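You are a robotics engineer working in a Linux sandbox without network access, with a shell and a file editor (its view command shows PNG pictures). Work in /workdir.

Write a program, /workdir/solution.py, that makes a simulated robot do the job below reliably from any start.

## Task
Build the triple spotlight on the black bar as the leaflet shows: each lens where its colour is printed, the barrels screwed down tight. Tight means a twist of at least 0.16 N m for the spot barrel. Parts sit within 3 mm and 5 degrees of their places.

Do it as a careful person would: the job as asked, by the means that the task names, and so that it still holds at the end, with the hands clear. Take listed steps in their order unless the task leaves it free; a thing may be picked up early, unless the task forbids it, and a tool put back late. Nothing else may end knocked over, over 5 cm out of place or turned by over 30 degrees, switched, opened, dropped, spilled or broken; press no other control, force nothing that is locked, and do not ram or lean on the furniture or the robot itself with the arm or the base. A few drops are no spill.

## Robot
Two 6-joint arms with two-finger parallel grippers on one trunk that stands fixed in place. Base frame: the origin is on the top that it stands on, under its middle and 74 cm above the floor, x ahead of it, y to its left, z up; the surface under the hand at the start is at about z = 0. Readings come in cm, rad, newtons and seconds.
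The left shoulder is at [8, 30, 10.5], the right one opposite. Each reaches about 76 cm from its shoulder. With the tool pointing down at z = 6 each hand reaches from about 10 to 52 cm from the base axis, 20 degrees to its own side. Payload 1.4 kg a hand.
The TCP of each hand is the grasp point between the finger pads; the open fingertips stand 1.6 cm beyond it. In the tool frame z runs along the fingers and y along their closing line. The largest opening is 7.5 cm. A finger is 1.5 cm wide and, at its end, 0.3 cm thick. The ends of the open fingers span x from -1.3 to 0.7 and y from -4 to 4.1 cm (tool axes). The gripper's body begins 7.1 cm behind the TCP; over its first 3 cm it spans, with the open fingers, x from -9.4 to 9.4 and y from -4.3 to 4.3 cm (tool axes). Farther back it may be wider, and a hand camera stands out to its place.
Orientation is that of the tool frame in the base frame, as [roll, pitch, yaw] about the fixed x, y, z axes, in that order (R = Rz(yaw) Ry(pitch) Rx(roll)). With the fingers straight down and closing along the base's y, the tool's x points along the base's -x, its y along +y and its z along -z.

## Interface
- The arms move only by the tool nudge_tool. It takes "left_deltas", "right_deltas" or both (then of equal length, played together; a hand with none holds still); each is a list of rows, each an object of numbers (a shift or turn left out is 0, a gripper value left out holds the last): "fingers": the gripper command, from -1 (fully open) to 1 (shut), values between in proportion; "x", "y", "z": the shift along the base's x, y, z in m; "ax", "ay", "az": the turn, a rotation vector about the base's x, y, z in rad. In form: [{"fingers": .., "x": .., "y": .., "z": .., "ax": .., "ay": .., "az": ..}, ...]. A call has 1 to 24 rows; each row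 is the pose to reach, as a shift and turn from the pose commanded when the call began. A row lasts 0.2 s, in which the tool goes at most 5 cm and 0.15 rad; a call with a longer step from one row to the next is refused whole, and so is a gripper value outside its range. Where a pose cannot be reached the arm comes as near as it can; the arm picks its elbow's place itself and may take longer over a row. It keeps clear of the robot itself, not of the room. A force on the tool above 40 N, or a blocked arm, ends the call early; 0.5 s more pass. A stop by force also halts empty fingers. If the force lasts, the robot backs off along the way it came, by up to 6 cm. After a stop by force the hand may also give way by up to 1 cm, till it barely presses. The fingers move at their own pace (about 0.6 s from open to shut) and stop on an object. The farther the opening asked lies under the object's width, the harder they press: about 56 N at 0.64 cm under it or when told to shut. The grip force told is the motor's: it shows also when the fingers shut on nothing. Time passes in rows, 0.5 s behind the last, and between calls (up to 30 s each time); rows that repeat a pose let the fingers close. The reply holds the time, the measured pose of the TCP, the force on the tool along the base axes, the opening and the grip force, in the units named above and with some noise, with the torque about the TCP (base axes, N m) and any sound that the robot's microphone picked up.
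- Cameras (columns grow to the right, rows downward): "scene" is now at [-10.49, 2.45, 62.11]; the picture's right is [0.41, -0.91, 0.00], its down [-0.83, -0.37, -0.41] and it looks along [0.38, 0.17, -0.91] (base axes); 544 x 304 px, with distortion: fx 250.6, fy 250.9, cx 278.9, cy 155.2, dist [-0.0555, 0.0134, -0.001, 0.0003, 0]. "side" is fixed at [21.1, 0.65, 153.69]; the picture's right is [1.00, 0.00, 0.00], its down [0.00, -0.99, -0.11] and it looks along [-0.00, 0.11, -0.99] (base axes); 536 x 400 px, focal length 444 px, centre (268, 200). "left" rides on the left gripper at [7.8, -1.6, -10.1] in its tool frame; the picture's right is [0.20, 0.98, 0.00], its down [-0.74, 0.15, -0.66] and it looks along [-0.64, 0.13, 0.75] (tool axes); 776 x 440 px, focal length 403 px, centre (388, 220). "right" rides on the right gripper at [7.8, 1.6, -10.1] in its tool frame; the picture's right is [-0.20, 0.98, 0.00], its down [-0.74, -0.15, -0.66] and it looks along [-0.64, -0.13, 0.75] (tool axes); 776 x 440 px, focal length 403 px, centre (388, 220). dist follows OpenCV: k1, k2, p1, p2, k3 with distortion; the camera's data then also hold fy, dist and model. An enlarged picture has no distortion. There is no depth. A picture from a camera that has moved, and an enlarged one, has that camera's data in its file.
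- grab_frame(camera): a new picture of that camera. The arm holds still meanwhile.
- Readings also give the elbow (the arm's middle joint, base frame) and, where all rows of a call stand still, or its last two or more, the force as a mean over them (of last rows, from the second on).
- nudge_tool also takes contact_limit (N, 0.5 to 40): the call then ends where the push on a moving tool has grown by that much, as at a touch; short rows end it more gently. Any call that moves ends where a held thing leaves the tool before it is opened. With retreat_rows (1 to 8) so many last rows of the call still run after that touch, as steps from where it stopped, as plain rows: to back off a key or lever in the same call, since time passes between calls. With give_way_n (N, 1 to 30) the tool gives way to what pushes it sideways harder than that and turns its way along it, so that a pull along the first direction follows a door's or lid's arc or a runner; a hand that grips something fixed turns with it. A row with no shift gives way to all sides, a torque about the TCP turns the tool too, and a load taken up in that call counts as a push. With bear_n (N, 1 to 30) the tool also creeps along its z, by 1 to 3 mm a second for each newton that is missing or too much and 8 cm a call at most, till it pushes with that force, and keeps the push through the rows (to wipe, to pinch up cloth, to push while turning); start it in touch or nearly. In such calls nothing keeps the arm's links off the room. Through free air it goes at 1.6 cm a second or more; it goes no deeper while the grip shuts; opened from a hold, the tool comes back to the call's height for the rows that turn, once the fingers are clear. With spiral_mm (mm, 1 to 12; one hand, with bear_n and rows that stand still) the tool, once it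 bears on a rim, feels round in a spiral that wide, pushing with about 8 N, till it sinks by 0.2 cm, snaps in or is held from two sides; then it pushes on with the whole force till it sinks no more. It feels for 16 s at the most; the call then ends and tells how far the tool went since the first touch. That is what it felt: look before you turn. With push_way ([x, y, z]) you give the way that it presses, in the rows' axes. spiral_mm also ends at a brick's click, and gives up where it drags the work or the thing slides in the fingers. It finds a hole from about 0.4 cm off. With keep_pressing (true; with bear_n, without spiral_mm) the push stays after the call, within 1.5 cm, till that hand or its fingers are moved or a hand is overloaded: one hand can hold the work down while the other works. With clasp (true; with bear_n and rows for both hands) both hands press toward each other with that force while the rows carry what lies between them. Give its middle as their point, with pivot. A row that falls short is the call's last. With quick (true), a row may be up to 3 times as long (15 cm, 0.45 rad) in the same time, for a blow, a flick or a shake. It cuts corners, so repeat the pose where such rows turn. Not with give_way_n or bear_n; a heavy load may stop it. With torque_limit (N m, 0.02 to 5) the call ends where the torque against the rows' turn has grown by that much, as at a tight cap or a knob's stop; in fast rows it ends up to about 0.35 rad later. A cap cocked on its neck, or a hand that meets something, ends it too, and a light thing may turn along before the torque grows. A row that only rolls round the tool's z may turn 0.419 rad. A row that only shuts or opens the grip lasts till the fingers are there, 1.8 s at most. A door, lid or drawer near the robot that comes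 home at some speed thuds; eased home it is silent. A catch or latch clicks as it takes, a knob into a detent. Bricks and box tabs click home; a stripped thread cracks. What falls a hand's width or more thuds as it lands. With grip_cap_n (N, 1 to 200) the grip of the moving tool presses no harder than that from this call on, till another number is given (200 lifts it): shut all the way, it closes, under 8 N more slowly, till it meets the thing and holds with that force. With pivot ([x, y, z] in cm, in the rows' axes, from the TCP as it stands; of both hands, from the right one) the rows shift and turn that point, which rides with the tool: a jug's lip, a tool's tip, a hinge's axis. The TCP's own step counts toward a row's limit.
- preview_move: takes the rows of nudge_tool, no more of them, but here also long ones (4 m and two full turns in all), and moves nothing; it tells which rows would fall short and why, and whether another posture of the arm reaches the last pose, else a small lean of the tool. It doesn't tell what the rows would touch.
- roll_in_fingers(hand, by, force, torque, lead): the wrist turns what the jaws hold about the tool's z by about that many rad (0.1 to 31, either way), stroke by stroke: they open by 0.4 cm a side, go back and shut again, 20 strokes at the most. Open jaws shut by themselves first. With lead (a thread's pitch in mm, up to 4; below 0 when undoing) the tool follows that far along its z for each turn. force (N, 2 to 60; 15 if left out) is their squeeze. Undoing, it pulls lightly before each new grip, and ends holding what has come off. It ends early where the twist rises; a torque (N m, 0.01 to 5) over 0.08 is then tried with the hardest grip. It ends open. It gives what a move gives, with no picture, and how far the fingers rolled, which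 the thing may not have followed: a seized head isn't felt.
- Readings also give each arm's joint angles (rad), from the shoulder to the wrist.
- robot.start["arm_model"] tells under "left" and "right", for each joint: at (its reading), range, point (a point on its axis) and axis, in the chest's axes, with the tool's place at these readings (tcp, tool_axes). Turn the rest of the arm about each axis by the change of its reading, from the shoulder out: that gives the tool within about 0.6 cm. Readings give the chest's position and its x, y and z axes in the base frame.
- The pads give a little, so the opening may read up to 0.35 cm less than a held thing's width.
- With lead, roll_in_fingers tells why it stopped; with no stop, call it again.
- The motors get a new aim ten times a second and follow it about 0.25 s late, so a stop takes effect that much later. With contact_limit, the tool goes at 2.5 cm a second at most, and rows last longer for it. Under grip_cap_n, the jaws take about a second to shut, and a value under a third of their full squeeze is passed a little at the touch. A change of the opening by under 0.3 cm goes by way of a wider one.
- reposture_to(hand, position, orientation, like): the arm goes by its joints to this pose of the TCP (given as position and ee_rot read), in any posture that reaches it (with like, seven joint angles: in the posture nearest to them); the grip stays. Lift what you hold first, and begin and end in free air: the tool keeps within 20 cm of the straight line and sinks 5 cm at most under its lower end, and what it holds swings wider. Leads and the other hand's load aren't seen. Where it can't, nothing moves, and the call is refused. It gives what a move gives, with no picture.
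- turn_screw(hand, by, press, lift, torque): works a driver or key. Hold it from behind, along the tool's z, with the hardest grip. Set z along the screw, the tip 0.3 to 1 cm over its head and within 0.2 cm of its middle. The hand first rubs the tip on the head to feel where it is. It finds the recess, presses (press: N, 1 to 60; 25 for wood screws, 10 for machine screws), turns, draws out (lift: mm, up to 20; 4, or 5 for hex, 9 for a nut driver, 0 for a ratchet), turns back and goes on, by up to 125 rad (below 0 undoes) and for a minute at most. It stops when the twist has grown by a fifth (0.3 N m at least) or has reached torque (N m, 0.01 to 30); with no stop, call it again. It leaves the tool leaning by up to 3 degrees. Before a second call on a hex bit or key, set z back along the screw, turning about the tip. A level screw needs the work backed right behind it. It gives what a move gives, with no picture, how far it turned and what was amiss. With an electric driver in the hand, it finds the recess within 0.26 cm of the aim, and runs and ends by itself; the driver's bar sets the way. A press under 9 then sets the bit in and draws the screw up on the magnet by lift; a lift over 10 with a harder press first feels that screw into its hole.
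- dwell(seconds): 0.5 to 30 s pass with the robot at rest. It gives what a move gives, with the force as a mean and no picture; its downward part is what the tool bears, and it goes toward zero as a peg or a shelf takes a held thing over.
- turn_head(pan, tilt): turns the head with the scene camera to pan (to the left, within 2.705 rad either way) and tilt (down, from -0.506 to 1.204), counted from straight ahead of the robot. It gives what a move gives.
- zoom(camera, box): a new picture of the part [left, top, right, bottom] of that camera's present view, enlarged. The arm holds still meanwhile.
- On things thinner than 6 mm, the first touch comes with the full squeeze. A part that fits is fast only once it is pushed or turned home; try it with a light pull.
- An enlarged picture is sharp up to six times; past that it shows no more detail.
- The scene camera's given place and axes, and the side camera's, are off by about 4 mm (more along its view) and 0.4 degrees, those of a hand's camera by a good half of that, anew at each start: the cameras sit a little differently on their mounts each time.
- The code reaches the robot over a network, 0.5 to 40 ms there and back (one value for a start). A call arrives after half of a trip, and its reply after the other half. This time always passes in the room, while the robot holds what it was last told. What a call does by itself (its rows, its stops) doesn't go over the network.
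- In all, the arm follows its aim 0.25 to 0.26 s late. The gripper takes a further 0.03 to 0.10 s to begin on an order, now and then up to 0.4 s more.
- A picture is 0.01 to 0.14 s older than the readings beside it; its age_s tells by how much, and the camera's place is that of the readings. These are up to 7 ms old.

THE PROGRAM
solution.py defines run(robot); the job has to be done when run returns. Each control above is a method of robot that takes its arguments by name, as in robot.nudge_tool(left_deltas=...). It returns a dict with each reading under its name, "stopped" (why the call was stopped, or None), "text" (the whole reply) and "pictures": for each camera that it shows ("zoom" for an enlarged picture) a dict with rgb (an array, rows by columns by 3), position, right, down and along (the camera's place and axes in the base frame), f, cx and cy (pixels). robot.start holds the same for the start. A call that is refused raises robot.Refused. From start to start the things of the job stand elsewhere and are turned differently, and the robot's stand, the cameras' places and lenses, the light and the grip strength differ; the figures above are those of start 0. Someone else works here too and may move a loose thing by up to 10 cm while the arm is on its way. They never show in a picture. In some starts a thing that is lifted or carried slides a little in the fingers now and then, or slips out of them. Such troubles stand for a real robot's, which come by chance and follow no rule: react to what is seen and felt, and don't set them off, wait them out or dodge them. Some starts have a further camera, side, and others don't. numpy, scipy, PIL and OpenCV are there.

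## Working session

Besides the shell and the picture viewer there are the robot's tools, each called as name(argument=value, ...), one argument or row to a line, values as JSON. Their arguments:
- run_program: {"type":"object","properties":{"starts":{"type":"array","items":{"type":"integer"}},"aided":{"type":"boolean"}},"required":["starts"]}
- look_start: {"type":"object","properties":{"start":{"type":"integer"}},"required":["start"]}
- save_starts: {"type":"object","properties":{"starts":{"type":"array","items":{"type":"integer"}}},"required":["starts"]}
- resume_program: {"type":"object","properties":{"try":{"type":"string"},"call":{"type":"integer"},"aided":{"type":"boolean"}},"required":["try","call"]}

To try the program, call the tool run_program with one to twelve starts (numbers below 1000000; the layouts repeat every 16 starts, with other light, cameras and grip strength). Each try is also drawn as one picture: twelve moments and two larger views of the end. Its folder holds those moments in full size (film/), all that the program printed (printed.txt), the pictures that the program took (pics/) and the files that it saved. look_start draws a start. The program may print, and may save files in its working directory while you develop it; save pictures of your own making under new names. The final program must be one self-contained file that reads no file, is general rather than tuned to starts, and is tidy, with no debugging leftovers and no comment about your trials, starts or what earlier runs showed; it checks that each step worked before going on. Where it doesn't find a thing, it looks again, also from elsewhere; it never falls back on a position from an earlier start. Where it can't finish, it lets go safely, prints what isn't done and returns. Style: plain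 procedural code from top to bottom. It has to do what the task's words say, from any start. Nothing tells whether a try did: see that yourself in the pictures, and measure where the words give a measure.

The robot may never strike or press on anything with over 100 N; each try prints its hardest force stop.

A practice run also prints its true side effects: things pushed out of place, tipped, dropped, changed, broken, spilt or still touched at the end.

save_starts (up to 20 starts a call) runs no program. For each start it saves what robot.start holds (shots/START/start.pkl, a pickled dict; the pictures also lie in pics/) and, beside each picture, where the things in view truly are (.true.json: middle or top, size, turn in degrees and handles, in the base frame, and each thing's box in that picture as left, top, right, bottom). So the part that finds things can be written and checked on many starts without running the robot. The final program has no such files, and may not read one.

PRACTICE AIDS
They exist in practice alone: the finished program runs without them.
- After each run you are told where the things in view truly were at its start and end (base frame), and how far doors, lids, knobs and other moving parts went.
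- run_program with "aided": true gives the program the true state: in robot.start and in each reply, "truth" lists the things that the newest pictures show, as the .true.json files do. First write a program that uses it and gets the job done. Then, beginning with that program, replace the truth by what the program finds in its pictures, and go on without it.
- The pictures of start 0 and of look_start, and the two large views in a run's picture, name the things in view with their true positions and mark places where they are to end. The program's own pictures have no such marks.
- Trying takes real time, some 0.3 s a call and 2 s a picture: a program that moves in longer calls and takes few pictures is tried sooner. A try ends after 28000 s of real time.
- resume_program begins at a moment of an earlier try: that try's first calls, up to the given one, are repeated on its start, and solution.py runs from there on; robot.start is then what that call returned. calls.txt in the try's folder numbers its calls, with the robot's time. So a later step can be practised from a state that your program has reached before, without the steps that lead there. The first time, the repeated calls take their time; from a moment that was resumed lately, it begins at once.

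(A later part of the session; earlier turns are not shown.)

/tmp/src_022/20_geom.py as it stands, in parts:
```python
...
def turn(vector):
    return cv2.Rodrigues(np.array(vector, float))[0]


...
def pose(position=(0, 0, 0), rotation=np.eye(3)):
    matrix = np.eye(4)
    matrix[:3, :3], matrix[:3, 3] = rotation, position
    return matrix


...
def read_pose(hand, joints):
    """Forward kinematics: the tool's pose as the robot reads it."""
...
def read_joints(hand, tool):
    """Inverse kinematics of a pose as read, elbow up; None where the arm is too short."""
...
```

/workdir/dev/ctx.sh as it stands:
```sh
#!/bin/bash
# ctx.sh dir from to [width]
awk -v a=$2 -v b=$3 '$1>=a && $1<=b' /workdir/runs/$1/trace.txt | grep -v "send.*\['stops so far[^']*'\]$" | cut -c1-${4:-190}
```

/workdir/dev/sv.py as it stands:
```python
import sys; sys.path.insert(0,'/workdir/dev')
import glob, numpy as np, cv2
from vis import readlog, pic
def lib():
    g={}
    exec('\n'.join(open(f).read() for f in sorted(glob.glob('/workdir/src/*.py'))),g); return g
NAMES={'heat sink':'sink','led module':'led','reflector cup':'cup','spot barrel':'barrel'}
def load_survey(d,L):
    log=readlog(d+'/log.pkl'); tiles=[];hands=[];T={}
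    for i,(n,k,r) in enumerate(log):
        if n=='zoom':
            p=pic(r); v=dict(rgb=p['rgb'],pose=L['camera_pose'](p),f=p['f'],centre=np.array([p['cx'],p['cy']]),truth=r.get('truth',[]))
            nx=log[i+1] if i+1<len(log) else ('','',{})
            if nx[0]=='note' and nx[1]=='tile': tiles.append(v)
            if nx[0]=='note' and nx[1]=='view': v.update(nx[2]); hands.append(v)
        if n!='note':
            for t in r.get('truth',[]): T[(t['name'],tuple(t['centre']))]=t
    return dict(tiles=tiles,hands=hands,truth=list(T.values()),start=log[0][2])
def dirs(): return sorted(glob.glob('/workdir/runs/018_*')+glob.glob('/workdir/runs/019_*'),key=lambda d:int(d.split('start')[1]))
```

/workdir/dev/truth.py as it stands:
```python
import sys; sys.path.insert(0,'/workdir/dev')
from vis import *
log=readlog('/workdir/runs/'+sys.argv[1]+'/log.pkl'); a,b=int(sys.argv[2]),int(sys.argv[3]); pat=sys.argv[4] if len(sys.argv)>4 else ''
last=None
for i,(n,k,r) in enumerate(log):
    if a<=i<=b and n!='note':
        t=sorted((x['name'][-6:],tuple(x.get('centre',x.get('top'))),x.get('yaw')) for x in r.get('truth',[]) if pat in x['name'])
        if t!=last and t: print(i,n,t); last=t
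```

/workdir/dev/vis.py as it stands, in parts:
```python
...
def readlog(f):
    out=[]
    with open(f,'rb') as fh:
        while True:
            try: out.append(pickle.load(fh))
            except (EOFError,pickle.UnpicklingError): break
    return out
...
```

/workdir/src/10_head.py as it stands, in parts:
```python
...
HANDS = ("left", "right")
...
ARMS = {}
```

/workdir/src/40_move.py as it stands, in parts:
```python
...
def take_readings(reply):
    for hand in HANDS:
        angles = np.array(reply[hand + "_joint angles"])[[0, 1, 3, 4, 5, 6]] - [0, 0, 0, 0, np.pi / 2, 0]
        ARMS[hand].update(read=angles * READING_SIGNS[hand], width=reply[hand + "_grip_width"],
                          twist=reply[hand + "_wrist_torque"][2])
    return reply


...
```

```bash
cd /workdir/dev; cat > j3.py <<'E'
import sys,re; sys.path.insert(0,'/workdir/dev')
from ds import *
from vis import readlog
L=lib(); np.set_printoptions(precision=3,suppress=True,linewidth=200,sign=' ',floatmode='fixed')
globals().update(L)
for d in sorted(glob.glob('/workdir/runs/02[24]*')):
  log=[e for e in readlog(d+'/log.pkl') if e[0]!='note']
  class R: start=log[0][2]
  L['set_up_arms'](R)
  cmd={h:read_pose(h,ARMS[h]['read']) for h in HANDS}; ok={h:True for h in HANDS}; cnt={h:0 for h in HANDS}
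  B={}
  for l in open(d+'/trace.txt'):
      m=re.search(r'bias \[([^\]]*)\]',l)
      if m: B[int(l.split()[0])]=m.group(1)
  for i,(n,k,r) in enumerate(log):
    if n!='nudge_tool': continue
    h='left' if 'left_deltas' in k else 'right'; take_readings(r)
    rows=[pose(cmd[h][:3,3]+100*np.array([q['x'],q['y'],q['z']]),turn([q['ax'],q['ay'],q['az']])@cmd[h][:3,:3]) for q in k[h+'_deltas']]
    s=[re.search(r'row (\d+)',l) for l in r['text'].split('\n') if 'reach' in l]
    J=[read_joints(h,t) for t in rows]
    j=J[int(s[0].group(1))-1] if s and s[0] else J[-1]
    if ok[h] and j is not None and (j[3]-ARMS[h]['read'][3]>0.05 or s) and cnt[h]<3:
        cnt[h]+=1; nb=[B[x] for x in B if x>i][:1]
        print(d[-2:],h[0],i,'cmd j4 %.3f'%j[3],'read',ARMS[h]['read'],'SHORT' if s else '','bias',nb,'z',r[h+'_position'][2])
    cmd[h]=rows[-1]
    if s: ok[h]=False
    if 'now the measured one' in r['text']: cmd[h]=read_pose(h,ARMS[h]['read']); ok[h]=True
E
python3 j3.py
```

```text
49 r 389 cmd j4 0.934 read [-0.590 -0.410  2.538  0.970  0.029 -0.572] SHORT bias [' 1.   2.5  0.6 -2.8'] z 2.73
49 r 798 cmd j4 1.530 read [-1.002 -0.185  1.714  1.511 -0.016  0.021] SHORT bias [' 0.2  1.9  2.3 -4.2'] z 19.11
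50 l 161 cmd j4 1.169 read [-0.913  0.766  1.018  1.077 -0.017 -0.318]  bias [' 3.   1.6 -1.5 -7.2'] z 5.97
50 r 379 cmd j4 1.550 read [ 0.367  0.529  1.220  1.497  0.450  1.960]  bias [' 0.   0.9  0.2 -1.4'] z 10.67
51 l 172 cmd j4 1.546 read [ 1.040 -0.161  1.768  1.513  0.061 -0.002] SHORT bias [' 1.1  1.3  2.2 -4.6'] z 17.6
51 r 260 cmd j4 1.117 read [ 0.454  0.044  1.943  1.038 -0.149 -0.929]  bias [' 0.4  0.8  2.4 -3. '] z 7.98
51 r 262 cmd j4 1.526 read [-0.621 -0.084  1.742  1.443 -0.033 -0.246]  bias [' 0.5  0.9  0.2 -0.9'] z 16.46
51 r 263 cmd j4 1.581 read [-1.049 -0.138  1.770  1.503  0.010  0.045]  bias [' 0.5  0.9  0.2 -0.9'] z 17.12
52 l 73 cmd j4 1.542 read [ 0.733 -0.185  1.785  1.515 -0.009  0.239] SHORT bias ['  2.4   0.2   0.  -11. '] z 17.6
52 r 189 cmd j4 1.528 read [ 1.504  0.648  0.871  1.513 -0.049  1.504] SHORT bias [' -1.7   4.3   0.7 -19.3'] z 15.17
53 l 98 cmd j4 1.570 read [-0.691  0.668  0.812  1.513 -0.214  0.274] SHORT bias ['-4.   1.4  1.7  5.2'] z 15.63
53 r 148 cmd j4 1.537 read [ 1.040  0.654  0.852  1.477  0.021 -0.393]  bias ['-2.5 -2.4  0.  -1. '] z 14.66
53 r 163 cmd j4 1.428 read [ 1.009  0.815  0.963  1.353 -0.056 -0.424]  bias ['-3.4 -1.4 -2.   1.2'] z 5.27
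53 r 259 cmd j4 1.309 read [ 0.969  0.700  1.234  1.251 -0.051 -0.763]  bias ['-3.2 -2.  -1.6  2.1'] z 3.58
54 r 165 cmd j4 1.209 read [ 1.484  0.740  1.155  1.225  0.012 -1.812] SHORT bias ['  1.4   0.9  -0.9 -11.1'] z 3.91
54 r 292 cmd j4 1.164 read [ 0.803  0.380  1.576  1.110 -0.023 -0.630]  bias [' 1.2 -0.6 -1.  -4. '] z 7.08
54 r 293 cmd j4 1.164 read [ 0.805  0.379  1.576  1.110 -0.023 -0.630]  bias [' 1.2 -0.6 -1.  -4. '] z 7.14
54 l 367 cmd j4 1.193 read [ 0.209 -0.339  2.424  1.229  0.096 -0.709] SHORT bias [' 0.1 -2.3 -0.5 -0.5'] z 5.83
57 r 228 cmd j4 1.285 read [ 0.705  0.602  1.330  1.234  0.028  0.463]  bias ['-0.2 -3.6  4.1 -2.7'] z 5.28
57 l 236 cmd j4 1.559 read [ 0.356  0.403  1.192  1.508  0.016  0.017] SHORT bias ['-0.9 -1.5  0.   0.6'] z 15.97
57 r 446 cmd j4 1.523 read [ 1.154  0.401  1.257  1.470  0.007 -0.145]  bias ['-0.2 -2.1  0.  -3.2'] z 14.52
57 r 460 cmd j4 1.238 read [ 1.143  0.499  1.513  1.185  0.012 -0.159]  bias [' 0.9 -2.6  3.6 -0.6'] z 4.89
57 l 533 cmd j4 1.328 read [-0.433  0.274  1.600  1.257  0.051 -0.017]  bias [' 0.8 -1.2  1.1  0.9'] z 10.23
57 l 541 cmd j4 1.382 read [-0.445  0.312  1.534  1.311  0.018 -0.033]  bias [' -2.4  -0.9   0.  -23.1'] z 10.78
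58 l 420 cmd j4 1.152 read [ 0.916 -0.674  2.431  1.237  0.047  0.777] SHORT bias ['-1.   4.1 -0.6 -4.8'] z 8.14
59 r 342 cmd j4 1.121 read [ 0.407 -0.293  2.210  1.045  0.010  0.044]  bias ['-1.  -5.6  0.6  2.9'] z 8.7
59 r 343 cmd j4 1.121 read [ 0.407 -0.293  2.213  1.056  0.010  0.044]  bias ['-1.  -5.6  0.6  2.9'] z 8.61
59 r 344 cmd j4 1.215 read [ 0.408 -0.319  2.183  1.148  0.016  0.042]  bias ['-1.  -5.6  0.6  2.9'] z 9.84
61 r 317 cmd j4 1.258 read [ 0.035  0.183  1.778  1.175  0.028  0.099]  bias ['-0.   2.3  2.8 -0.3'] z 8.63
61 r 319 cmd j4 1.554 read [-1.054 -0.155  1.794  1.468  0.014  0.051]  bias [' 0.1  1.  -2.9  1.5'] z 16.74
61 r 381 cmd j4 1.533 read [-1.054 -0.162  1.810  1.470  0.010  0.047]  bias [] z 16.53
62 l 77 cmd j4 1.309 read [-1.101  0.630  1.271  1.211  0.032  1.702]  bias [' 1.7  0.1 -1.3 -4. '] z 5.47
62 l 79 cmd j4 1.339 read [-1.101  0.630  1.269  1.211  0.032  1.702]  bias [' 1.6  0.2 -1.2 -5.1'] z 5.5
62 l 80 cmd j4 1.339 read [-1.103  0.627  1.269  1.215  0.028  1.702]  bias [' 1.6  0.2 -1.2 -5.1'] z 5.62
62 r 86 cmd j4 1.525 read [ 0.531  0.695  0.831  1.435 -0.018  1.840]  bias ['-0.4  4.4  0.  -7.9'] z 14.6
62 r 179 cmd j4 1.526 read [ 1.079  0.798  0.749  1.445 -0.042  0.754]  bias ['-2.9  4.3  3.9 -8.2'] z 11.46
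62 r 212 cmd j4 1.558 read [ 1.230  0.840  0.545  1.438 -0.053  0.913]  bias ['0. 0. 0. 0.'] z 15.1
63 l 15 cmd j4 1.534 read [ 1.063 -0.140  1.780  1.480  0.004  0.009]  bias [] z 16.82
63 l 40 cmd j4 1.540 read [-0.070 -0.122  1.740  1.485  0.004 -0.047] SHORT bias [] z 17.4
64 l 67 cmd j4 1.086 read [-0.939  0.112  1.957  1.033  0.049 -1.265]  bias [' 1.5  2.4 -3.2 -4.1'] z 6.48
64 l 68 cmd j4 1.157 read [-0.937  0.110  1.930  1.080  0.051 -1.264]  bias [' 1.5  2.4 -3.2 -4.1'] z 7.21
64 l 73 cmd j4 1.120 read [-0.962  0.136  1.922  1.063  0.009 -1.272]  bias [' 1.3  2.3 -3.  -3.7'] z 6.45
64 r 139 cmd j4 1.551 read [ 0.468  0.302  1.288  1.513  0.016  0.456] SHORT bias ['-2.1  2.  -3.3 -1.9'] z 17.05
66 l 203 cmd j4 1.374 read [-0.585  0.607  1.173  1.318  0.053  1.211]  bias [' 2.7  0.6 -1.5 -0.3'] z 8.71
66 l 295 cmd j4 1.445 read [-0.590  0.588  1.136  1.384  0.040  1.351]  bias [' 2.8  1.2 -1.5  0.2'] z 10.44
66 l 609 cmd j4 1.323 read [-0.501  0.648  1.105  1.264  0.068  0.178]  bias [' 1.6  1.8 -1.2 -4.6'] z 8.64
68 l 78 cmd j4 1.546 read [ 0.918 -0.178  1.772  1.515 -0.002 -0.124] SHORT bias [' -1.1   2.5   0.  -10.1'] z 17.75
68 r 81 cmd j4 1.580 read [ 1.150  0.918  0.567  1.503  0.216 -1.868]  bias [' -1.1   2.5   0.  -10.1'] z 12.31
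71 l 119 cmd j4 1.442 read [-0.838  0.958  0.639  1.361  0.227 -1.660]  bias ['-1.6  3.8  3.2 -8.3'] z 8.9
71 l 121 cmd j4 1.462 read [-0.855  0.915  0.721  1.391  0.189 -1.684]  bias ['-1.4  5.   2.8 -9.7'] z 8.32
71 l 140 cmd j4 1.523 read [-0.040  0.466  1.054  1.431  0.091 -0.449]  bias ['-1.6  5.5  2.3 -3.4'] z 17.24
71 r 301 cmd j4 1.505 read [ 1.330  0.524  1.070  1.447 -0.096 -1.304]  bias ['-2.  -2.2  0.  -2.3'] z 14.46
71 r 302 cmd j4 1.503 read [ 1.325  0.766  0.836  1.431 -0.101 -1.307]  bias ['-2.  -2.2  0.  -2.3'] z 10.39
71 r 305 cmd j4 1.492 read [ 1.309  0.976  0.721  1.436 -0.133 -1.309]  bias ['-1.7 -2.3 -0.  -5.5'] z 3.71
72 l 107 cmd j4 1.542 read [ 0.730 -0.176  1.780  1.510 -0.049  0.222] SHORT bias [' 0.1 -0.9  0.  -4. '] z 17.61
72 r 603 cmd j4 1.559 read [ 0.241  0.572  0.988  1.510  0.022  0.335] SHORT bias ['-0.  -2.5 -1.7  0.9'] z 14.65
73 l 62 cmd j4 1.250 read [-1.169 -0.082  2.039  1.178  0.011  0.009]  bias [' 2.7  2.  -0.  -3.2'] z 9.1
73 l 65 cmd j4 1.411 read [-1.168 -0.082  1.834  1.349  0.009  0.019]  bias [' 2.7  2.  -0.  -3.2'] z 14.12
73 l 68 cmd j4 1.552 read [ 1.063 -0.161  1.785  1.489  0.018 -0.019]  bias [' 2.7  2.  -0.  -3.2'] z 17.09
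73 r 162 cmd j4 1.565 read [ 1.473  0.681  0.941  1.480  0.016 -0.749]  bias ['-0.1 -2.4  0.  -2.1'] z 11.66
73 r 172 cmd j4 1.406 read [ 1.440  0.717  1.143  1.337  0.003 -0.785]  bias ['-0.9 -4.   4.5 -2.6'] z 5.36
73 r 511 cmd j4 1.082 read [ 1.087  0.339  1.728  1.030 -0.005 -0.005]  bias ['-0.1 -2.2  4.2 -1. '] z 4.86
74 l 43 cmd j4 1.528 read [ 0.250  0.679  0.909  1.473  0.002 -0.414]  bias ['-2.1  4.2  0.  -1. '] z 12.33
74 l 138 cmd j4 1.527 read [-0.257  0.915  0.473  1.374  0.248  0.885]  bias [' 0.2  3.4 -0.8 -8.8'] z 13.32
74 l 139 cmd j4 1.527 read [-0.257  0.915  0.475  1.372  0.248  0.885]  bias [' 0.2  3.4 -0.8 -8.8'] z 13.27
74 r 459 cmd j4 1.315 read [ 0.393  0.288  1.688  1.253 -0.070  0.853]  bias [' 0.6  0.   3.4 -0.9'] z 8.26
74 r 460 cmd j4 1.315 read [ 0.393  0.288  1.698  1.251 -0.068  0.853]  bias [' 0.6  0.   3.4 -0.9'] z 8.06
74 r 461 cmd j4 1.398 read [ 0.394  0.286  1.681  1.288 -0.053  0.855]  bias [' 0.6  0.   3.4 -0.9'] z 8.55
75 r 159 cmd j4 1.427 read [ 0.550  0.197  1.913  1.347  0.084 -0.295]  bias [' 1.9 -6.7  1.5 -8.7'] z 7.56
75 r 170 cmd j4 1.372 read [ 0.553  0.190  1.958  1.314  0.082 -0.298]  bias [' 1.3 -6.6  1.7 -8.5'] z 6.78
75 r 173 cmd j4 1.403 read [ 0.546  0.218  1.936  1.335  0.078 -0.300]  bias [' 1.7 -6.8  1.4 -9. '] z 6.79
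75 l 250 cmd j4 1.518 read [-1.810 -0.136  1.885  1.501  0.039  0.017] SHORT bias [' 1.5 -1.1  1.  -1.5'] z 14.84
76 l 556 cmd j4 1.545 read [ 0.998 -0.129  1.789  1.508 -0.014 -0.058] SHORT bias [' 0.   2.8  5.6 -1.5'] z 16.59
76 r 659 cmd j4 1.511 read [ 0.066  0.766  0.632  1.452 -0.075 -0.377]  bias ['-0.4  2.3  3.9 -4. '] z 15.37
77 r 158 cmd j4 1.189 read [ 0.099  0.202  1.836  1.103 -0.002 -0.312]  bias ['-0.6  0.5  2.6 -0. '] z 6.62
77 r 161 cmd j4 1.134 read [ 0.099  0.199  1.843  1.084 -0.004 -0.316]  bias ['-0.4  0.6  2.7  0.1'] z 6.49
77 r 167 cmd j4 1.104 read [ 0.096  0.206  1.881  1.037 -0.002 -0.304]  bias ['-0.5  0.4  2.7 -1.1'] z 5.33
77 l 269 cmd j4 1.524 read [-0.360  0.880  0.593  1.473 -0.134 -0.908]  bias [' 1.2  2.3 -2.8 -3.3'] z 11.26
78 l 106 cmd j4 1.546 read [ 0.806 -0.173  1.784  1.513  0.042 -0.169] SHORT bias ['-3.6  5.2  0.  -3.3'] z 17.49
78 r 127 cmd j4 1.511 read [ 0.754  0.714  0.770  1.442 -0.049 -1.468]  bias ['-3.9  4.8 -0.  -3.4'] z 14.84
78 r 158 cmd j4 1.469 read [ 0.714  0.974  0.649  1.393 -0.063 -0.726]  bias ['-2.5  5.5  0.  -8. '] z 5.67
78 r 159 cmd j4 1.614 read [ 0.695  0.935  0.651  1.400 -0.084 -0.750] SHORT bias ['-2.5  5.5  0.  -8. '] z 7.34
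```

```bash
cd /workdir; for s in 68:262 72:121 72:717 73:542 74:401 77:91 78:123 78:432 78:555; do a=${s%:*}; n=${s#*:}; echo "== $s"; grep -n "approach [lr]" runs/024_start$a/trace.txt | awk -v n=$n '{split($0,p,":"); split(p[2],q," "); if (q[1]<=n) l=$0} END{print l}' | cut -c1-150; dev/ctx.sh 024_start$a $((n-11)) $n 150 | grep "sight_part\|send"; done
```

```text
== 68:262
116: 249  approach right ('led', None) at [40.8  2.8] seat 0 spot None cost 0.4 tilt 0.1 head 0.13->5.76  t=413 real=625
 252   sight_part True [led 0.96,led 0.96] change [ 0.7 -4.5  0.  -0.  -0.  -0.1] bias [-1.5  2.9  1.1 -7.6]
 254   sight_part True [led 0.92,led 0.91] change [-1.5  1.2  0.  -0.   0.  -0.2] bias [-1.4  3.   1.1 -9.7]
 256   sight_part True [led 0.91,led 0.91] change [-0.4 -0.3 -0.   0.   0.  -0. ] bias [-1.4  3.   1.1 -9.4]
 258   sight_part True [led 0.92,led 0.91] change [-0.1  0.1 -0.  -0.  -0.  -0. ] bias [-1.4  3.   1.1 -9.3]
 260   sight_part True [led 0.92,led 0.92] change [-0.2  0.1  0.  -0.   0.   0. ] bias [-1.4  3.   1.1 -9.1]
 262   sight_part True [led 0.94,led 0.94] change [ 0.1 -0.  -0.   0.   0.   0. ] bias [-1.4  3.   1.1 -8.9]
== 72:121
40: 104  approach right ('sink', None) at [20.8 19.4] seat 0 spot None cost 1.4 tilt 0.3 head 1.31->6.41  t=156 real=239
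 111   sight_part True [sink 0.83,sink 0.83] change [ 7.3 -4.   0.   0.   0.   3.2] bias [ 0.1 -0.9  0.  -4. ]
 113   sight_part True [sink 0.78,sink 0.94] change [-3.2  0.5 -0.   0.  -0.   0.6] bias [-0.2 -0.9  0.  -4.1]
 115   sight_part True [sink 0.92,sink 0.93] change [-0.4  0.6  0.   0.  -0.  -0.7] bias [-0.2 -1.   0.  -4.7]
 117   sight_part True [sink 0.94,sink 0.93] change [ 0.1  0.2 -0.  -0.   0.  -0.3] bias [-0.1 -1.   0.  -4.8]
 119   sight_part True [sink 0.93,sink 0.94] change [ 0.2 -0.1  0.  -0.  -0.  -0.3] bias [-0.1 -1.   0.  -4.9]
 121   sight_part True [sink 0.94,sink 0.94] change [-0.3  0.1  0.   0.   0.  -0.7] bias [ 0.  -1.  -0.  -4.5]
== 72:717
351: 700  approach right ('barrel', None) at [ 54.5 -39.2] seat 2 spot None cost 1.4 tilt 0.3 head 5.76->6.41  t=1273 real=2097
 708   sight_part True [barrel 0.94,barrel 0.94] change [ 0.5  0.9  0.   0.  -0.   0. ] bias [ 1.  -2.4 -1.6  1.1]
 710   sight_part True [barrel 0.93,barrel 0.93] change [-0.6 -1.   0.   0.   0.  -0. ] bias [ 1.2 -2.1 -1.6  0.9]
 713   sight_part True [barrel 0.93,barrel 0.93] change [-0.9  0.2 -0.  -0.  -0.  -0. ] bias [ 1.2 -2.1 -1.6  1.5]
 715   sight_part True [barrel 0.93,barrel 0.92] change [ 0.1 -0.  -0.   0.   0.   0. ] bias [ 1.2 -2.1 -1.6  1.3]
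 717   sight_part True [barrel 0.92,barrel 0.92] change [ 0.   0.1 -0.  -0.  -0.   0. ] bias [ 1.2 -2.1 -1.6  1.1]
== 73:542
235: 525  approach left ('lens', 'blue') at [ 20.5 -16.5] seat 2 spot None cost 0.5 tilt 0 head 0.65->5.89  t=829 real=1306
 531   sight_part True [lens 0.91,lens 0.92] change [ 0.5 -0.3  0.   0.  -0.  -0. ] bias [ 1.  -0.7  1.3 -5.5]
 533   sight_part True [lens 0.99,lens 0.99] change [ 1.  -0.2 -0.  -0.   0.  -0. ] bias [ 1.4 -0.2  1.3 -7.1]
 536   sight_part True [lens 0.99,lens 0.99] change [-0.7 -0.3 -0.   0.  -0.  -0. ] bias [ 1.4 -0.2  1.3 -6.6]
 538   sight_part True [lens 0.99,lens 0.99] change [-0.1 -0.   0.   0.   0.   0. ] bias [ 1.4 -0.3  1.3 -6.2]
 540   sight_part True [lens 0.99,lens 0.98] change [ 0.  -0.2  0.  -0.  -0.  -0. ] bias [ 1.4 -0.2  1.3 -6.4]
 542   sight_part True [lens 0.97,lens 0.97] change [-0.1  0.3  0.   0.  -0.  -0. ] bias [ 1.3 -0.2  1.3 -6.6]
== 74:401
188: 383  approach right ('cup', None) at [45.4 -3.7] seat 0 spot None cost 0.8 tilt 0.2 head 1.44->6.81  t=588 real=973
 390   sight_part True [cup 0.85,cup 0.85] change [-0.4  0.3  0.  -0.   0.  -0.1] bias [-1.4  0.8  2.8 -0.2]
 393   sight_part True [cup 0.81,cup 0.80] change [-0.2  2.3  0.   0.  -0.  -0. ] bias [-0.9  0.9  2.8 -2.5]
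 395   sight_part True [cup 0.85,cup 0.85] change [-0.5 -0.1 -0.   0.  -0.  -0. ] bias [-0.9  0.7  2.8 -1. ]
 397   sight_part True [cup 0.81,cup 0.81] change [-0.3  0.3 -0.  -0.  -0.  -0. ] bias [-0.9  0.7  2.8 -0.7]
 399   sight_part True [cup 0.83,cup 0.83] change [ 0. -0. -0.  0.  0. -0.] bias [-0.9  0.6  2.8 -0.5]
 401   sight_part True [cup 0.85,cup 0.86] change [ 0.1  0.  -0.  -0.   0.  -0. ] bias [-0.8  0.6  2.8 -0.8]
== 77:91
26:  77  approach right ('sink', None) at [38.3  4.5] seat 0 spot None cost 0.2 tilt 0 head 5.24->6.41  t=100 real=173
  81   sight_part True [sink 0.83,sink 0.81] change [ 9.9 11.5  0.  -0.  -0.  -3.4] bias [-0.3  1.8  2.7 -4.5]
  83   sight_part True [sink 0.84,sink 0.89] change [ 0.9  0.9  0.  -0.   0.   6.2] bias [ 1.5  0.8  2.7 -6.3]
  85   sight_part True [sink 0.82,sink 0.82] change [-0.9 -1.4 -0.   0.  -0.   1.5] bias [ 1.1  1.4  2.7 -3.9]
  87   sight_part True [sink 0.85,sink 0.88] change [-0.2  0.1  0.  -0.   0.   1. ] bias [ 1.2  2.   2.7 -4.1]
  89   sight_part True [sink 0.88,sink 0.88] change [ 0.1  0.3 -0.   0.  -0.   1.3] bias [ 1.2  2.3  2.7 -4.2]
  91   sight_part True [sink 0.87,sink 0.89] change [-0.2  0.1  0.  -0.   0.  -0.4] bias [ 1.3  2.7  2.7 -4. ]
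== 78:123
35: 104  approach right ('sink', None) at [43.  -1.7] seat 1 spot None cost 0.4 tilt 0 head 2.23->6.94  t=118 real=198
 113   sight_part True [sink 0.92,sink 0.95] change [-1.4  2.4  0.  -0.  -0.  -0.4] bias [-5.6  5.9 -0.1 -4.5]
 115   sight_part True [sink 0.88,sink 0.91] change [-1.8  3.2  0.   0.   0.   2.5] bias [-4.7  4.4 -0.1 -1.7]
 118   sight_part True [sink 0.90,sink 0.90] change [ 0.  -1.6  0.  -0.   0.  -2.1] bias [-5.1  5.  -0.1 -2.1]
 121   sight_part True [sink 0.91,sink 0.98] change [-0.   0.2  0.   0.  -0.   0.3] bias [-3.4  4.3 -0.  -3.1]
 123   sight_part True [sink 0.98,sink 0.98] change [-0.   0.1 -0.   0.   0.  -0.1] bias [-3.   4.2 -0.  -2.6]
== 78:432
196: 413  approach right ('cup', None) at [31.4 13.9] seat 1 spot None cost 0.7 tilt 0 head 3.14->6.81  t=653 real=1023
 421   sight_part True [cup 0.94,cup 0.94] change [ 3.4 -2.8  0.   0.   0.   0.1] bias [-4.3  4.5  4.6 -7. ]
 423   sight_part True [cup 0.93,cup 0.93] change [-2.8  2.3 -0.  -0.  -0.  -0. ] bias [-3.3  4.5  4.6 -8.6]
 426   sight_part True [cup 0.93,cup 0.92] change [-0.3  0.3  0.  -0.  -0.  -0. ] bias [-3.   4.5  4.6 -9.2]
 428   sight_part True [cup 0.94,cup 0.94] change [-0.1 -0.2  0.  -0.   0.   0. ] bias [-3.   4.5  4.6 -9.4]
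 430   sight_part True [cup 0.94,cup 0.94] change [ 0.1  0.2  0.   0.  -0.  -0. ] bias [-3.1  4.4  4.6 -9.2]
 432   sight_part True [cup 0.92,cup 0.91] change [-0.2  0.1  0.  -0.   0.  -0. ] bias [-3.   4.5  4.6 -9.5]
== 78:555
240: 536  approach right ('cup', None) at [31.6 13.6] seat 0 spot None cost 6.1 tilt -0.35 head 2.75->8.12  t=832 real=1265
 546   sight_part True [cup 0.99,cup 0.99] change [-1.2  5.8 -0.  -0.  -0.  -0. ] bias [-3.9  6.   4.6 -5. ]
 548   sight_part True [cup 0.99,cup 0.99] change [-0.2  0.1  0.   0.   0.  -0. ] bias [-3.9  5.9  4.6 -5.1]
 550   sight_part True [cup 0.99,cup 1.00] change [-0.2  0.2 -0.   0.  -0.  -0. ] bias [-3.8  6.1  4.6 -5.2]
 552   sight_part True [cup 0.99,cup 0.99] change [-0.1  0.2 -0.  -0.   0.  -0. ] bias [-3.8  5.9  4.6 -5.3]
 555   sight_part True [cup 0.99,cup 0.99] change [-0.2 -0.  -0.   0.   0.   0. ] bias [-3.7  6.   4.6 -5.2]
```

```bash
cd /workdir/dev; cat > j4.py <<'E'
import sys; sys.path.insert(0,'/workdir/dev')
from ds import *
from vis import readlog
L=lib(); np.set_printoptions(precision=3,suppress=True,linewidth=200,sign=' ',floatmode='fixed'); globals().update(L)
for arg in sys.argv[2:]:
  s,a,b=arg.split(':'); a=int(a); b=int(b); print('==',arg)
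  log=[e for e in readlog('/workdir/runs/%s_start%s/log.pkl'%(sys.argv[1],s)) if e[0]!='note']
  class R: start=log[0][2]
  L['set_up_arms'](R)
  for i in range(a,b+1):
    n,k,r=log[i]
    if n=='nudge_tool':
        h='left' if 'left_deltas' in k else 'right'; take_readings(r); q=k[h+'_deltas'][-1]
        print(i,'%2d'%len(k[h+'_deltas']),'net cmd %5.2f %5.2f %5.2f'%(q['x']*100,q['y']*100,q['z']*100),'pos',r[h+'_position'],ARMS[h]['read'],'F',r[h+'_force'])
E
python3 j4.py 024 68:253:262 73:532:542 77:82:91 74:391:401 72:112:121 72:709:717 78:114:123 78:422:432
```

```text
== 68:253:262
253 14 net cmd  1.18  1.13 -4.64 pos [41.12, 3.53, 3.67] [ 0.721  0.981  0.717  1.316  0.029  0.620] F [5.6, 3.9, 2.2]
255 11 net cmd -0.30  0.04 -1.10 pos [40.72, 3.51, 2.54] [ 0.726  0.944  0.827  1.237  0.033  0.618] F [5.5, 3.5, 0.3]
257 11 net cmd -0.00  0.15  0.03 pos [40.81, 3.71, 2.76] [ 0.728  0.944  0.820  1.236  0.031  0.621] F [4.9, 4.3, 0.8]
259 11 net cmd -0.05 -0.02 -0.14 pos [40.78, 3.77, 3.1] [ 0.730  0.944  0.806  1.248  0.031  0.623] F [5.5, 3.0, 0.1]
261 11 net cmd -0.05 -0.08 -0.41 pos [40.74, 3.78, 3.16] [ 0.730  0.944  0.805  1.253  0.033  0.621] F [4.5, 2.6, 0.7]
== 73:532:542
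532 14 net cmd  1.09  0.02 -5.32 pos [21.41, -16.31, 3.4] [-1.157  0.915  0.866  1.381  0.012 -1.789] F [2.1, -4.9, 1.1]
534 11 net cmd -0.26  0.30 -2.52 pos [21.11, -16.04, 2.29] [-1.155  0.899  0.941  1.326  0.026 -1.785] F [0.1, -2.1, 2.5]
535 11 net cmd  0.05 -0.26  0.30 pos [21.2, -16.29, 2.43] [-1.157  0.899  0.934  1.323  0.023 -1.791] F [0.4, 0.7, 0.2]
537 11 net cmd -0.09 -0.07  0.07 pos [21.27, -16.62, 3.11] [-1.159  0.899  0.909  1.335  0.023 -1.791] F [1.4, -1.8, 1.9]
539 11 net cmd -0.15  0.26 -0.48 pos [21.11, -16.27, 2.38] [-1.157  0.899  0.937  1.321  0.026 -1.791] F [0.8, -2.0, 0.8]
541 11 net cmd -0.02 -0.10  0.16 pos [20.97, -16.34, 2.5] [-1.162  0.899  0.934  1.325  0.023 -1.792] F [1.1, -2.2, 1.0]
== 77:82:91
82 13 net cmd  1.53  2.33 -3.85 pos [39.14, 6.15, 5.61] [ 0.740  0.845  0.904  1.363 -0.005  1.850] F [6.0, 4.4, 0.8]
84 11 net cmd -0.47 -0.26 -4.13 pos [38.75, 5.92, 3.21] [ 0.754  0.850  0.984  1.299  0.028  1.850] F [2.3, 1.3, 1.8]
86 12 net cmd  0.06 -0.04  0.04 pos [38.88, 6.09, 3.72] [ 0.750  0.824  1.016  1.265  0.017  1.847] F [0.9, 0.6, 0.6]
88 12 net cmd -0.10 -0.10 -0.18 pos [38.84, 5.96, 3.64] [ 0.750  0.810  1.042  1.246  0.021  1.843] F [1.1, 1.6, 1.8]
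90 12 net cmd -0.07  0.00 -0.17 pos [38.79, 5.98, 3.74] [ 0.750  0.803  1.051  1.241  0.014  1.843] F [0.5, 0.8, 1.3]
== 74:391:401
391 14 net cmd -0.50  2.68 -6.73 pos [44.61, -3.49, 3.56] [ 0.609  0.836  0.981  1.196 -0.164 -0.771] F [5.7, 2.9, 0.3]
392 11 net cmd  0.11  0.03  0.81 pos [44.47, -3.49, 3.92] [ 0.609  0.805  1.019  1.168 -0.163 -0.768] F [3.9, 2.3, 0.0]
394 11 net cmd -0.12  0.12 -3.17 pos [44.78, -3.25, 3.35] [ 0.613  0.801  1.052  1.121 -0.159 -0.771] F [2.0, 0.3, 1.6]
396 11 net cmd -0.11 -0.03 -0.53 pos [44.78, -3.22, 3.25] [ 0.616  0.803  1.051  1.119 -0.150 -0.763] F [0.5, 0.5, 1.3]
398 11 net cmd -0.13 -0.01 -0.47 pos [44.63, -3.06, 2.77] [ 0.618  0.808  1.061  1.107 -0.156 -0.761] F [-0.3, 0.5, 1.5]
400 12 net cmd -0.04 -0.12 -0.11 pos [44.59, -3.28, 2.34] [ 0.616  0.820  1.058  1.115 -0.152 -0.761] F [1.9, 0.3, 1.7]
== 72:112:121
112 13 net cmd  1.37  2.28 -5.20 pos [21.55, 18.64, 6.67] [ 1.258  0.953  0.653  1.239 -0.014 -0.024] F [1.2, 4.9, 1.6]
114 12 net cmd -0.46  0.13 -3.09 pos [21.13, 18.71, 3.32] [ 1.267  0.944  0.803  1.114 -0.016 -0.033] F [0.6, 5.3, 1.1]
116 11 net cmd -0.10  0.09  0.15 pos [20.87, 18.77, 3.43] [ 1.274  0.942  0.799  1.117 -0.009 -0.031] F [2.1, 5.2, 0.8]
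118 11 net cmd  0.07  0.05  0.06 pos [20.92, 18.78, 3.32] [ 1.272  0.942  0.803  1.114 -0.014 -0.040] F [2.1, 5.5, 1.9]
120 11 net cmd  0.06  0.06  0.20 pos [21.1, 18.98, 4.1] [ 1.271  0.944  0.771  1.133 -0.014 -0.033] F [1.6, 4.6, 1.4]
== 72:709:717
709 12 net cmd  0.64 -0.08 -1.64 pos [54.72, -38.33, 5.43] [-0.159  0.930  0.738  1.248  0.113  0.318] F [-1.2, -0.3, -1.8]
711 11 net cmd  0.23 -0.15  0.21 pos [55.72, -38.6, 6.59] [-0.159  0.932  0.693  1.243  0.118  0.319] F [3.9, -0.4, 1.7]
712 11 net cmd -0.67  0.07 -0.97 pos [55.15, -38.55, 5.19] [-0.161  0.923  0.764  1.208  0.115  0.312] F [5.3, -1.2, 1.2]
714 11 net cmd -0.19  0.05  0.29 pos [54.93, -38.55, 5.28] [-0.161  0.922  0.763  1.220  0.117  0.318] F [6.7, -0.5, 1.2]
716 11 net cmd  0.06  0.02  0.35 pos [54.96, -38.46, 5.24] [-0.159  0.920  0.766  1.216  0.117  0.318] F [7.2, -2.1, 1.6]
== 78:114:123
114 11 net cmd -0.28  0.05 -4.34 pos [42.75, -0.62, 3.62] [ 0.735  0.721  1.189  1.117 -0.093 -1.484] F [0.9, 1.4, 0.8]
116 11 net cmd -0.18  0.34 -0.42 pos [42.55, -0.23, 3.92] [ 0.749  0.744  1.138  1.161 -0.079 -1.477] F [-0.6, 1.0, 1.2]
117 11 net cmd -0.05 -0.07 -0.74 pos [42.53, -0.29, 3.27] [ 0.749  0.761  1.133  1.162 -0.077 -1.473] F [0.4, -0.2, 1.3]
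119 12 net cmd -0.01 -0.17 -0.06 pos [42.3, -0.55, 2.37] [ 0.745  0.757  1.173  1.134 -0.084 -1.477] F [0.2, 0.5, 1.1]
120 12 net cmd  0.18  0.13  0.57 pos [42.59, -0.31, 3.46] [ 0.745  0.745  1.154  1.143 -0.082 -1.477] F [1.1, -0.6, 1.0]
122 12 net cmd -0.07 -0.05 -0.08 pos [42.62, -0.43, 3.58] [ 0.754  0.757  1.127  1.169 -0.054 -1.470] F [0.9, -0.6, 1.8]
== 78:422:432
422 13 net cmd -0.77  0.98 -3.98 pos [30.59, 15.41, 5.09] [ 1.138  0.908  0.810  1.339 -0.051 -1.927] F [1.9, 3.9, 1.7]
424 11 net cmd -0.18  0.13 -1.77 pos [30.39, 15.4, 2.57] [ 1.141  0.923  0.880  1.269 -0.051 -1.915] F [2.3, 4.7, 1.1]
425 11 net cmd  0.03  0.06  0.65 pos [30.39, 15.5, 3.3] [ 1.141  0.909  0.876  1.274 -0.051 -1.920] F [4.0, 5.6, 0.1]
427 11 net cmd -0.02  0.02  0.05 pos [30.3, 15.45, 3.0] [ 1.147  0.911  0.887  1.267 -0.042 -1.915] F [2.6, 4.7, 0.7]
429 11 net cmd  0.10  0.05  0.31 pos [30.51, 15.49, 3.64] [ 1.143  0.909  0.866  1.283 -0.042 -1.915] F [2.5, 5.1, 1.1]
431 11 net cmd -0.05  0.02 -0.24 pos [30.39, 15.53, 3.02] [ 1.143  0.911  0.885  1.264 -0.049 -1.915] F [3.8, 4.9, 0.7]
```

```bash
cd /workdir; dev/ctx.sh 024_start71 845 1075 175 | grep -v "survey $\|withdraw $"; python3 dev/truth.py 024_start71 860 1075 "spot barrel" | cut -c1-160 | awk 'NR%2==0' | tail -32
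```

```text
 845   measure [barrel 0.85,bar 0.68] rel [-0.5 -1.5  9.8  0.3  1.1 -0.1] inhand [ 0.2 -0.6  0.2 -0.4 -0.   0. ] bar [-0.7  0.9] bias [ 4.3  1.9  1.8 -4.1]
 846   !! mount a barrel would not go onto its thread []
 876  survey [bar 0.70] ['blue', 'white', 'amber'] [373.4 -11.6  -0.    0.    0.   75.2] [('barrel', 33, -30)] {} [5, 4, 4]
 876  set_down 
 880   sink_by 0.70 went 0.61 F [0.1, -0.3, 1.0]
 881   sink_by 0.70 went 0.78 F [-0.1, -0.2, -0.2]
 882   sink_by 0.70 went 0.66 F [-0.2, -0.7, 1.3]
 883   sink_by 0.70 went 0.19 F [1.7, -0.5, 7.8]
 886  approach left ('barrel', None) at [23.8 40.2] seat 2 spot None cost 1.3 tilt 0.2 head 0.52->5.11  t=1554 real=2657
 889   sight_part True [barrel 0.91,barrel 0.91] change [-0.1 -2.5  0.  -0.  -0.  -0.3] bias [-1.4  6.   1.7 -7.8]
 889  approach True
 889  pick_up 
 891   sight_part True [barrel 0.92,barrel 0.92] change [ 0.2 -0.3 -0.   0.   0.   0. ] bias [-1.3  6.   1.8 -6.5]
 893   sight_part True [barrel 0.94,barrel 0.94] change [ 0.2  0.9 -0.  -0.  -0.   0. ] bias [-1.3  6.   1.8 -6.4]
 894   grip True 5.54
 895  mount 
 895   vantage [48.2 50.  -9.5]
 898   measure [barrel 0.91,bar 0.68] rel [-86.9  20.6 105.2   0.6   0.6   0.7] inhand [-0.2 -0.6  0.4 -0.1 -0.  -0. ] bar [-16.1  -5.1] bias [-0.1  6.3  2.4 -3.7]
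 901   measure [barrel 0.90,bar 0.71] rel [-3.2  2.1 74.7 -1.1  0.8 -0.1] inhand [-0.2 -0.1  0.2 -0.   0.   0. ] bar [-2.2  2.3] bias [ 0.   7.3  2.3 -6. ]
 903   measure [barrel 0.88,bar 0.72] rel [-0.5 -1.5 70.4  0.9 -0.   0.8] inhand [ 0.  0.  0.  0. -0. -0.] bar [ 0.2 -2.4] bias [ 0.4  6.3  3.  -6.2]
 905   measure [barrel 0.90,bar 0.76] rel [-0.3 -0.2 72.7  0.4  0.   0.3] inhand [-0. -0.  0. -0.  0. -0.] bar [-0.  -0.3] bias [ 0.5  6.2  3.  -5.4]
 906   sink_by 1.67 went 1.82 F [4.0, -3.3, 0.8]
 907   measure [barrel 0.91,bar 0.72] rel [-1.1  0.6 53.3 -1.3  0.1 -0.4] inhand [ 0.  0. -0. -0. -0.  0.] bar [-0.3  2.7] bias [-0.1  7.5  2.2 -6.3]
 909   measure [barrel 0.92,bar 0.66] rel [-1.3 -2.1 34.   0.  -0.5  1. ] inhand [ 0.  0.  0.  0.  0. -0.] bar [-2.4 -1.8] bias [-0.4  7.1  3.5 -7.2]
 911   measure [barrel 0.93,bar 0.63,bar 0.62] rel [ 2.5  0.  15.4 -1.2  0.2 -1.1] inhand [ 0.  0.  0.  0. -0. -0.] bar [3.8 2.6] bias [-0.5  8.6  2.4 -6.8]
 913   measure [barrel 0.94,bar 0.61,bar 0.60] rel [ 1.7 -0.2 19.1 -0.4 -0.3  0.1] inhand [-0. -0. -0. -0.  0.  0.] bar [2.5 1. ] bias [-0.9  9.4  2.2 -8.4]
 915   measure [barrel 0.93,bar 0.59,bar 0.60] rel [ 1.6  0.2 14.5 -0.3 -0.4 -0.2] inhand [ 0.  0. -0.  0. -0.  0.] bar [-0.   0.4] bias [-1.3  9.5  2.2 -9.7]
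 917   measure [barrel 0.94,bar 0.64,bar 0.61] rel [ 0.4  0.1 16.6  0.2 -0.5  0. ] inhand [-0. -0. -0. -0.  0. -0.] bar [-0.5 -0. ] bias [ -1.3   9.4   2.1 -10. ]
 918   sink_by 1.76 went 0.83 F [1.2, -1.7, 11.6]
 919   measure [barrel 0.95,bar 0.62,bar 0.58] rel [-0.9 -0.3  9.8 -2.2  1.6  0.1] inhand [-2.1 -2.1  0.4 -2.4  2.4  0. ] bar [-1.1 -0.6] bias [-1.3  9.9  2.2 -8.6]
 922   measure [barrel 0.93,bar 0.59,bar 0.58] rel [-2.2 -0.4 14.7 -0.5  0.7  0.3] inhand [-0.  -0.  -0.  -0.1  0.1  0. ] bar [-0.8  0.2] bias [-1.1 10.6  2.2 -8.8]
 924   measure [barrel 0.94,bar 0.57,bar 0.70] rel [-3.4  2.  16.1  5.5 -0.8  1. ] inhand [-0.  0. -0.  0.  0. -0.] bar [-2.9 -4.5] bias [ 0.2  5.2  3.  -7.9]
 926   measure [barrel 0.94,bar 0.68] rel [-1.2  0.  18.  -1.4  0.2  0.6] inhand [-0.1 -0.1  0.1 -0.1  0.   0. ] bar [-0.3 -0.3] bias [-0.1  6.9  3.5 -5.1]
 928   measure [barrel 0.94,bar 0.68] rel [-0.9 -0.3 14.6 -0.3  0.1  0.1] inhand [ 0.  0. -0.  0.  0. -0.] bar [-0.1 -0.2] bias [-0.1  7.1  3.5 -5.3]
 929   sink_by 1.56 went 0.32 F [2.0, -1.2, 10.4]
 930    !! measure a barrel does not show in the fingers [barrel 0.44,barrel 0.49,barrel 0.47]
 930   !! mount a barrel does not show in the fingers []
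 959  survey [bar 0.71] ['blue', 'white', 'amber'] [373.7 -11.7  -0.    0.    0.   75.3] [('barrel', 33, -30)] {} [5, 4, 4]
 959  set_down 
 963   sink_by 0.70 went 0.76 F [0.8, -0.3, 0.5]
 964   sink_by 0.70 went 0.51 F [-1.0, -0.9, 5.1]
 965   sink_by 0.70 went 0.39 F [-1.3, -2.0, 7.6]
 966   sink_by 0.70 went 0.16 F [0.6, -3.2, 15.4]
 969  approach left ('barrel', None) at [23.5 47.3] seat 2 spot None cost 1.3 tilt 0 head 0.79->1.44  t=1681 real=2905
 972   sight_part True [barrel 0.91,barrel 0.91] change [ 2.5  0.3  0.  -0.  -0.  -0.2] bias [-1.4  6.   1.9 -2.5]
 972  approach True
 972  pick_up 
 974   sight_part True [barrel 0.95,barrel 0.95] change [0.3 2.1 0.  0.  0.  0. ] bias [-1.2  6.3  1.9 -1.8]
 976   sight_part True [barrel 0.93,barrel 0.94] change [-0.3  0.6 -0.   0.   0.   0. ] bias [-1.2  6.3  1.9 -1.8]
 977   grip True 5.5
 978  mount 
 978   vantage [25.  50.  -0.2]
 981   measure [barrel 0.89,bar 0.82] rel [-38.9  28.1  92.5  -2.    1.2   0.2] inhand [ 0.5 -1.1  0.1 -0.2 -0.  -0. ] bar [-23.2   1.1] bias [-2.2  4.4  2.6 -9.9]
 983   send left {} F [1.0, -0.7, 0.1] M [-0.15, -0.19, -0.01]  ['left hand out of reach, approached as far as the arm can: row 4 (row 4: joint 4 at its end (1 is at the shoul
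 983   !! mount the left hand is held up short of its place []
 988   send left {} F [2.4, -0.8, -1.1] M [-0.05, -0.24, 0.03]  ['left hand out of reach, approached as far as the arm can: row 3 (row 3: joint 4 at its end (1 is at the shoul
1011  survey [bar 0.69] ['blue', 'white', 'amber'] [373.8 -11.7  -0.    0.    0.   75.3] [('barrel', 33, -30)] {} [5, 4, 4]
1011  set_down 
1013   send left {} F [1.8, -0.5, 0.0] M [-0.01, -0.16, 0.0]  ['left hand out of reach, approached as far as the arm can: row 3 (row 3: joint 4 at its end (1 is at the shoulde
1017   sink_by 0.70 went 0.69 F [1.7, -1.6, 0.6]
1018   sink_by 0.70 went 0.68 F [1.9, -0.2, 0.3]
1019   sink_by 0.70 went 0.72 F [1.7, -1.8, 0.1]
1020   sink_by 0.70 went 0.72 F [2.9, -1.7, -0.1]
1021   sink_by 0.70 went 0.62 F [2.1, -1.9, 0.1]
1022   sink_by 0.70 went 0.70 F [2.2, -0.7, 0.1]
1023   sink_by 0.70 went 0.73 F [1.5, -2.0, 1.3]
1026  approach left ('barrel', None) at [24.3 18.6] seat 2 spot None cost 1.4 tilt 0.2 head 5.76->6.81  t=1747 real=3009
1029   sight_part False [barrel 0.13,barrel 0.12] change [-0. -0.  0.  0.  0.  0.] bias [ 0.1  6.2  1.9 -5.7]
1029   !! approach a barrel is no longer where it was []
874 turn_head [('barrel', (16.4, 44.7, 16.7), 110.0), ('barrel', (33.2, -30.1, 3.5), -131.0), ('barrel', (34.3, -11.0, 5.9), 59.0)]
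879 nudge_tool [('barrel', (24.2, 38.7, 5.8), 80.0), ('barrel', (33.2, -30.1, 3.5), -131.0), ('barrel', (34.3, -11.0, 5.9), 59.0)]
881 nudge_tool [('barrel', (24.1, 38.6, 4.4), 80.0), ('barrel', (33.2, -30.1, 3.5), -131.0), ('barrel', (34.3, -11.0, 5.9), 59.0)]
883 nudge_tool [('barrel', (24.2, 38.7, 3.5), 80.0), ('barrel', (33.2, -30.1, 3.5), -131.0), ('barrel', (34.3, -11.0, 5.9), 59.0)]
896 nudge_tool [('barrel', (33.2, -30.1, 3.5), -131.0), ('barrel', (34.3, -11.0, 5.9), 59.0), ('barrel', (40.5, 20.3, 17.2), -7.0)]
899 nudge_tool [('barrel', (33.2, -30.1, 3.5), -131.0), ('barrel', (34.3, -11.0, 5.9), 59.0), ('barrel', (39.7, 8.6, 12.5), -18.0)]
902 nudge_tool [('barrel', (33.2, -30.1, 3.5), -131.0), ('barrel', (34.3, -11.0, 5.9), 59.0), ('barrel', (39.6, 8.3, 12.6), -18.0)]
906 nudge_tool [('barrel', (33.2, -30.1, 3.5), -131.0), ('barrel', (34.3, -11.0, 5.9), 59.0), ('barrel', (39.8, 8.3, 11.0), -18.0)]
910 nudge_tool [('barrel', (33.2, -30.1, 3.5), -131.0), ('barrel', (34.3, -11.0, 5.9), 59.0), ('barrel', (39.7, 8.2, 7.4), -19.0)]
914 nudge_tool [('barrel', (33.2, -30.1, 3.5), -131.0), ('barrel', (34.3, -11.0, 5.9), 59.0), ('barrel', (39.6, 8.6, 7.5), -18.0)]
918 nudge_tool [('barrel', (33.2, -30.1, 3.5), -131.0), ('barrel', (34.3, -11.0, 5.9), 59.0), ('barrel', (39.7, 8.5, 6.9), -17.0)]
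923 nudge_tool [('barrel', (33.2, -30.1, 3.5), -131.0), ('barrel', (34.3, -11.0, 5.9), 59.0), ('barrel', (39.7, 8.5, 7.3), -17.0)]
927 nudge_tool [('barrel', (33.2, -30.1, 3.5), -131.0), ('barrel', (34.3, -11.0, 5.9), 59.0), ('barrel', (39.9, 8.1, 7.1), -19.0)]
932 nudge_tool [('barrel', (33.2, -30.1, 3.5), -131.0), ('barrel', (34.3, -11.0, 5.9), 59.0), ('barrel', (40.1, 7.8, 16.4), -17.0)]
935 nudge_tool [('barrel', (28.5, 40.0, 17.4), 68.0), ('barrel', (33.2, -30.1, 3.5), -131.0), ('barrel', (34.3, -11.0, 5.9), 59.0)]
937 turn_head [('barrel', (16.6, 43.6, 17.1), 114.0), ('barrel', (33.2, -30.1, 3.5), -131.0), ('barrel', (34.3, -11.0, 5.9), 59.0)]
960 nudge_tool [('barrel', (24.7, 45.8, 12.0), 99.0), ('barrel', (33.2, -30.1, 3.5), -131.0), ('barrel', (34.3, -11.0, 5.9), 59.0)]
963 nudge_tool [('barrel', (24.4, 45.9, 4.4), 97.0), ('barrel', (33.2, -30.1, 3.5), -131.0), ('barrel', (34.3, -11.0, 5.9), 59.0)]
965 nudge_tool [('barrel', (24.3, 45.5, 3.6), 99.0), ('barrel', (33.2, -30.1, 3.5), -131.0), ('barrel', (34.3, -11.0, 5.9), 59.0)]
977 nudge_tool [('barrel', (24.3, 45.3, 3.5), 100.0), ('barrel', (33.2, -30.1, 3.5), -131.0), ('barrel', (34.3, -11.0, 5.9), 59.0)]
979 nudge_tool [('barrel', (33.2, -30.1, 3.5), -131.0), ('barrel', (34.3, -11.0, 5.9), 59.0), ('barrel', (35.8, 9.8, 16.0), 133.0)]
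982 nudge_tool [('barrel', (33.2, -30.1, 3.5), -131.0), ('barrel', (34.3, -11.0, 5.9), 59.0), ('barrel', (40.8, 7.3, 14.0), 137.0)]
984 nudge_tool [('barrel', (33.2, -30.1, 3.5), -131.0), ('barrel', (34.3, -11.0, 5.9), 59.0), ('barrel', (40.3, 7.8, 14.4), 137.0)]
987 nudge_tool [('barrel', (33.2, -30.1, 3.5), -131.0), ('barrel', (34.3, -11.0, 5.9), 59.0), ('barrel', (40.3, 8.1, 15.5), 137.0)]
989 turn_head [('barrel', (33.2, -30.1, 3.5), -131.0), ('barrel', (34.3, -11.0, 5.9), 59.0), ('barrel', (40.7, 8.9, 15.8), 137.0)]
1013 nudge_tool [('barrel', (31.4, 13.7, 17.8), 137.0), ('barrel', (33.2, -30.1, 3.5), -131.0), ('barrel', (34.3, -11.0, 5.9), 59.0)]
1016 nudge_tool [('barrel', (24.6, 19.6, 13.0), 139.0), ('barrel', (33.2, -30.1, 3.5), -131.0), ('barrel', (34.3, -11.0, 5.9), 59.0)]
1018 nudge_tool [('barrel', (24.5, 19.6, 11.6), 139.0), ('barrel', (33.2, -30.1, 3.5), -131.0), ('barrel', (34.3, -11.0, 5.9), 59.0)]
1020 nudge_tool [('barrel', (24.4, 19.7, 10.2), 139.0), ('barrel', (33.2, -30.1, 3.5), -131.0), ('barrel', (34.3, -11.0, 5.9), 59.0)]
1022 nudge_tool [('barrel', (24.4, 19.7, 8.8), 139.0), ('barrel', (33.2, -30.1, 3.5), -131.0), ('barrel', (34.3, -11.0, 5.9), 59.0)]
1024 nudge_tool [('barrel', (24.4, 19.7, 8.8), 139.0), ('barrel', (33.2, -30.1, 3.5), -131.0), ('barrel', (34.3, -11.0, 5.9), 59.0)]
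```

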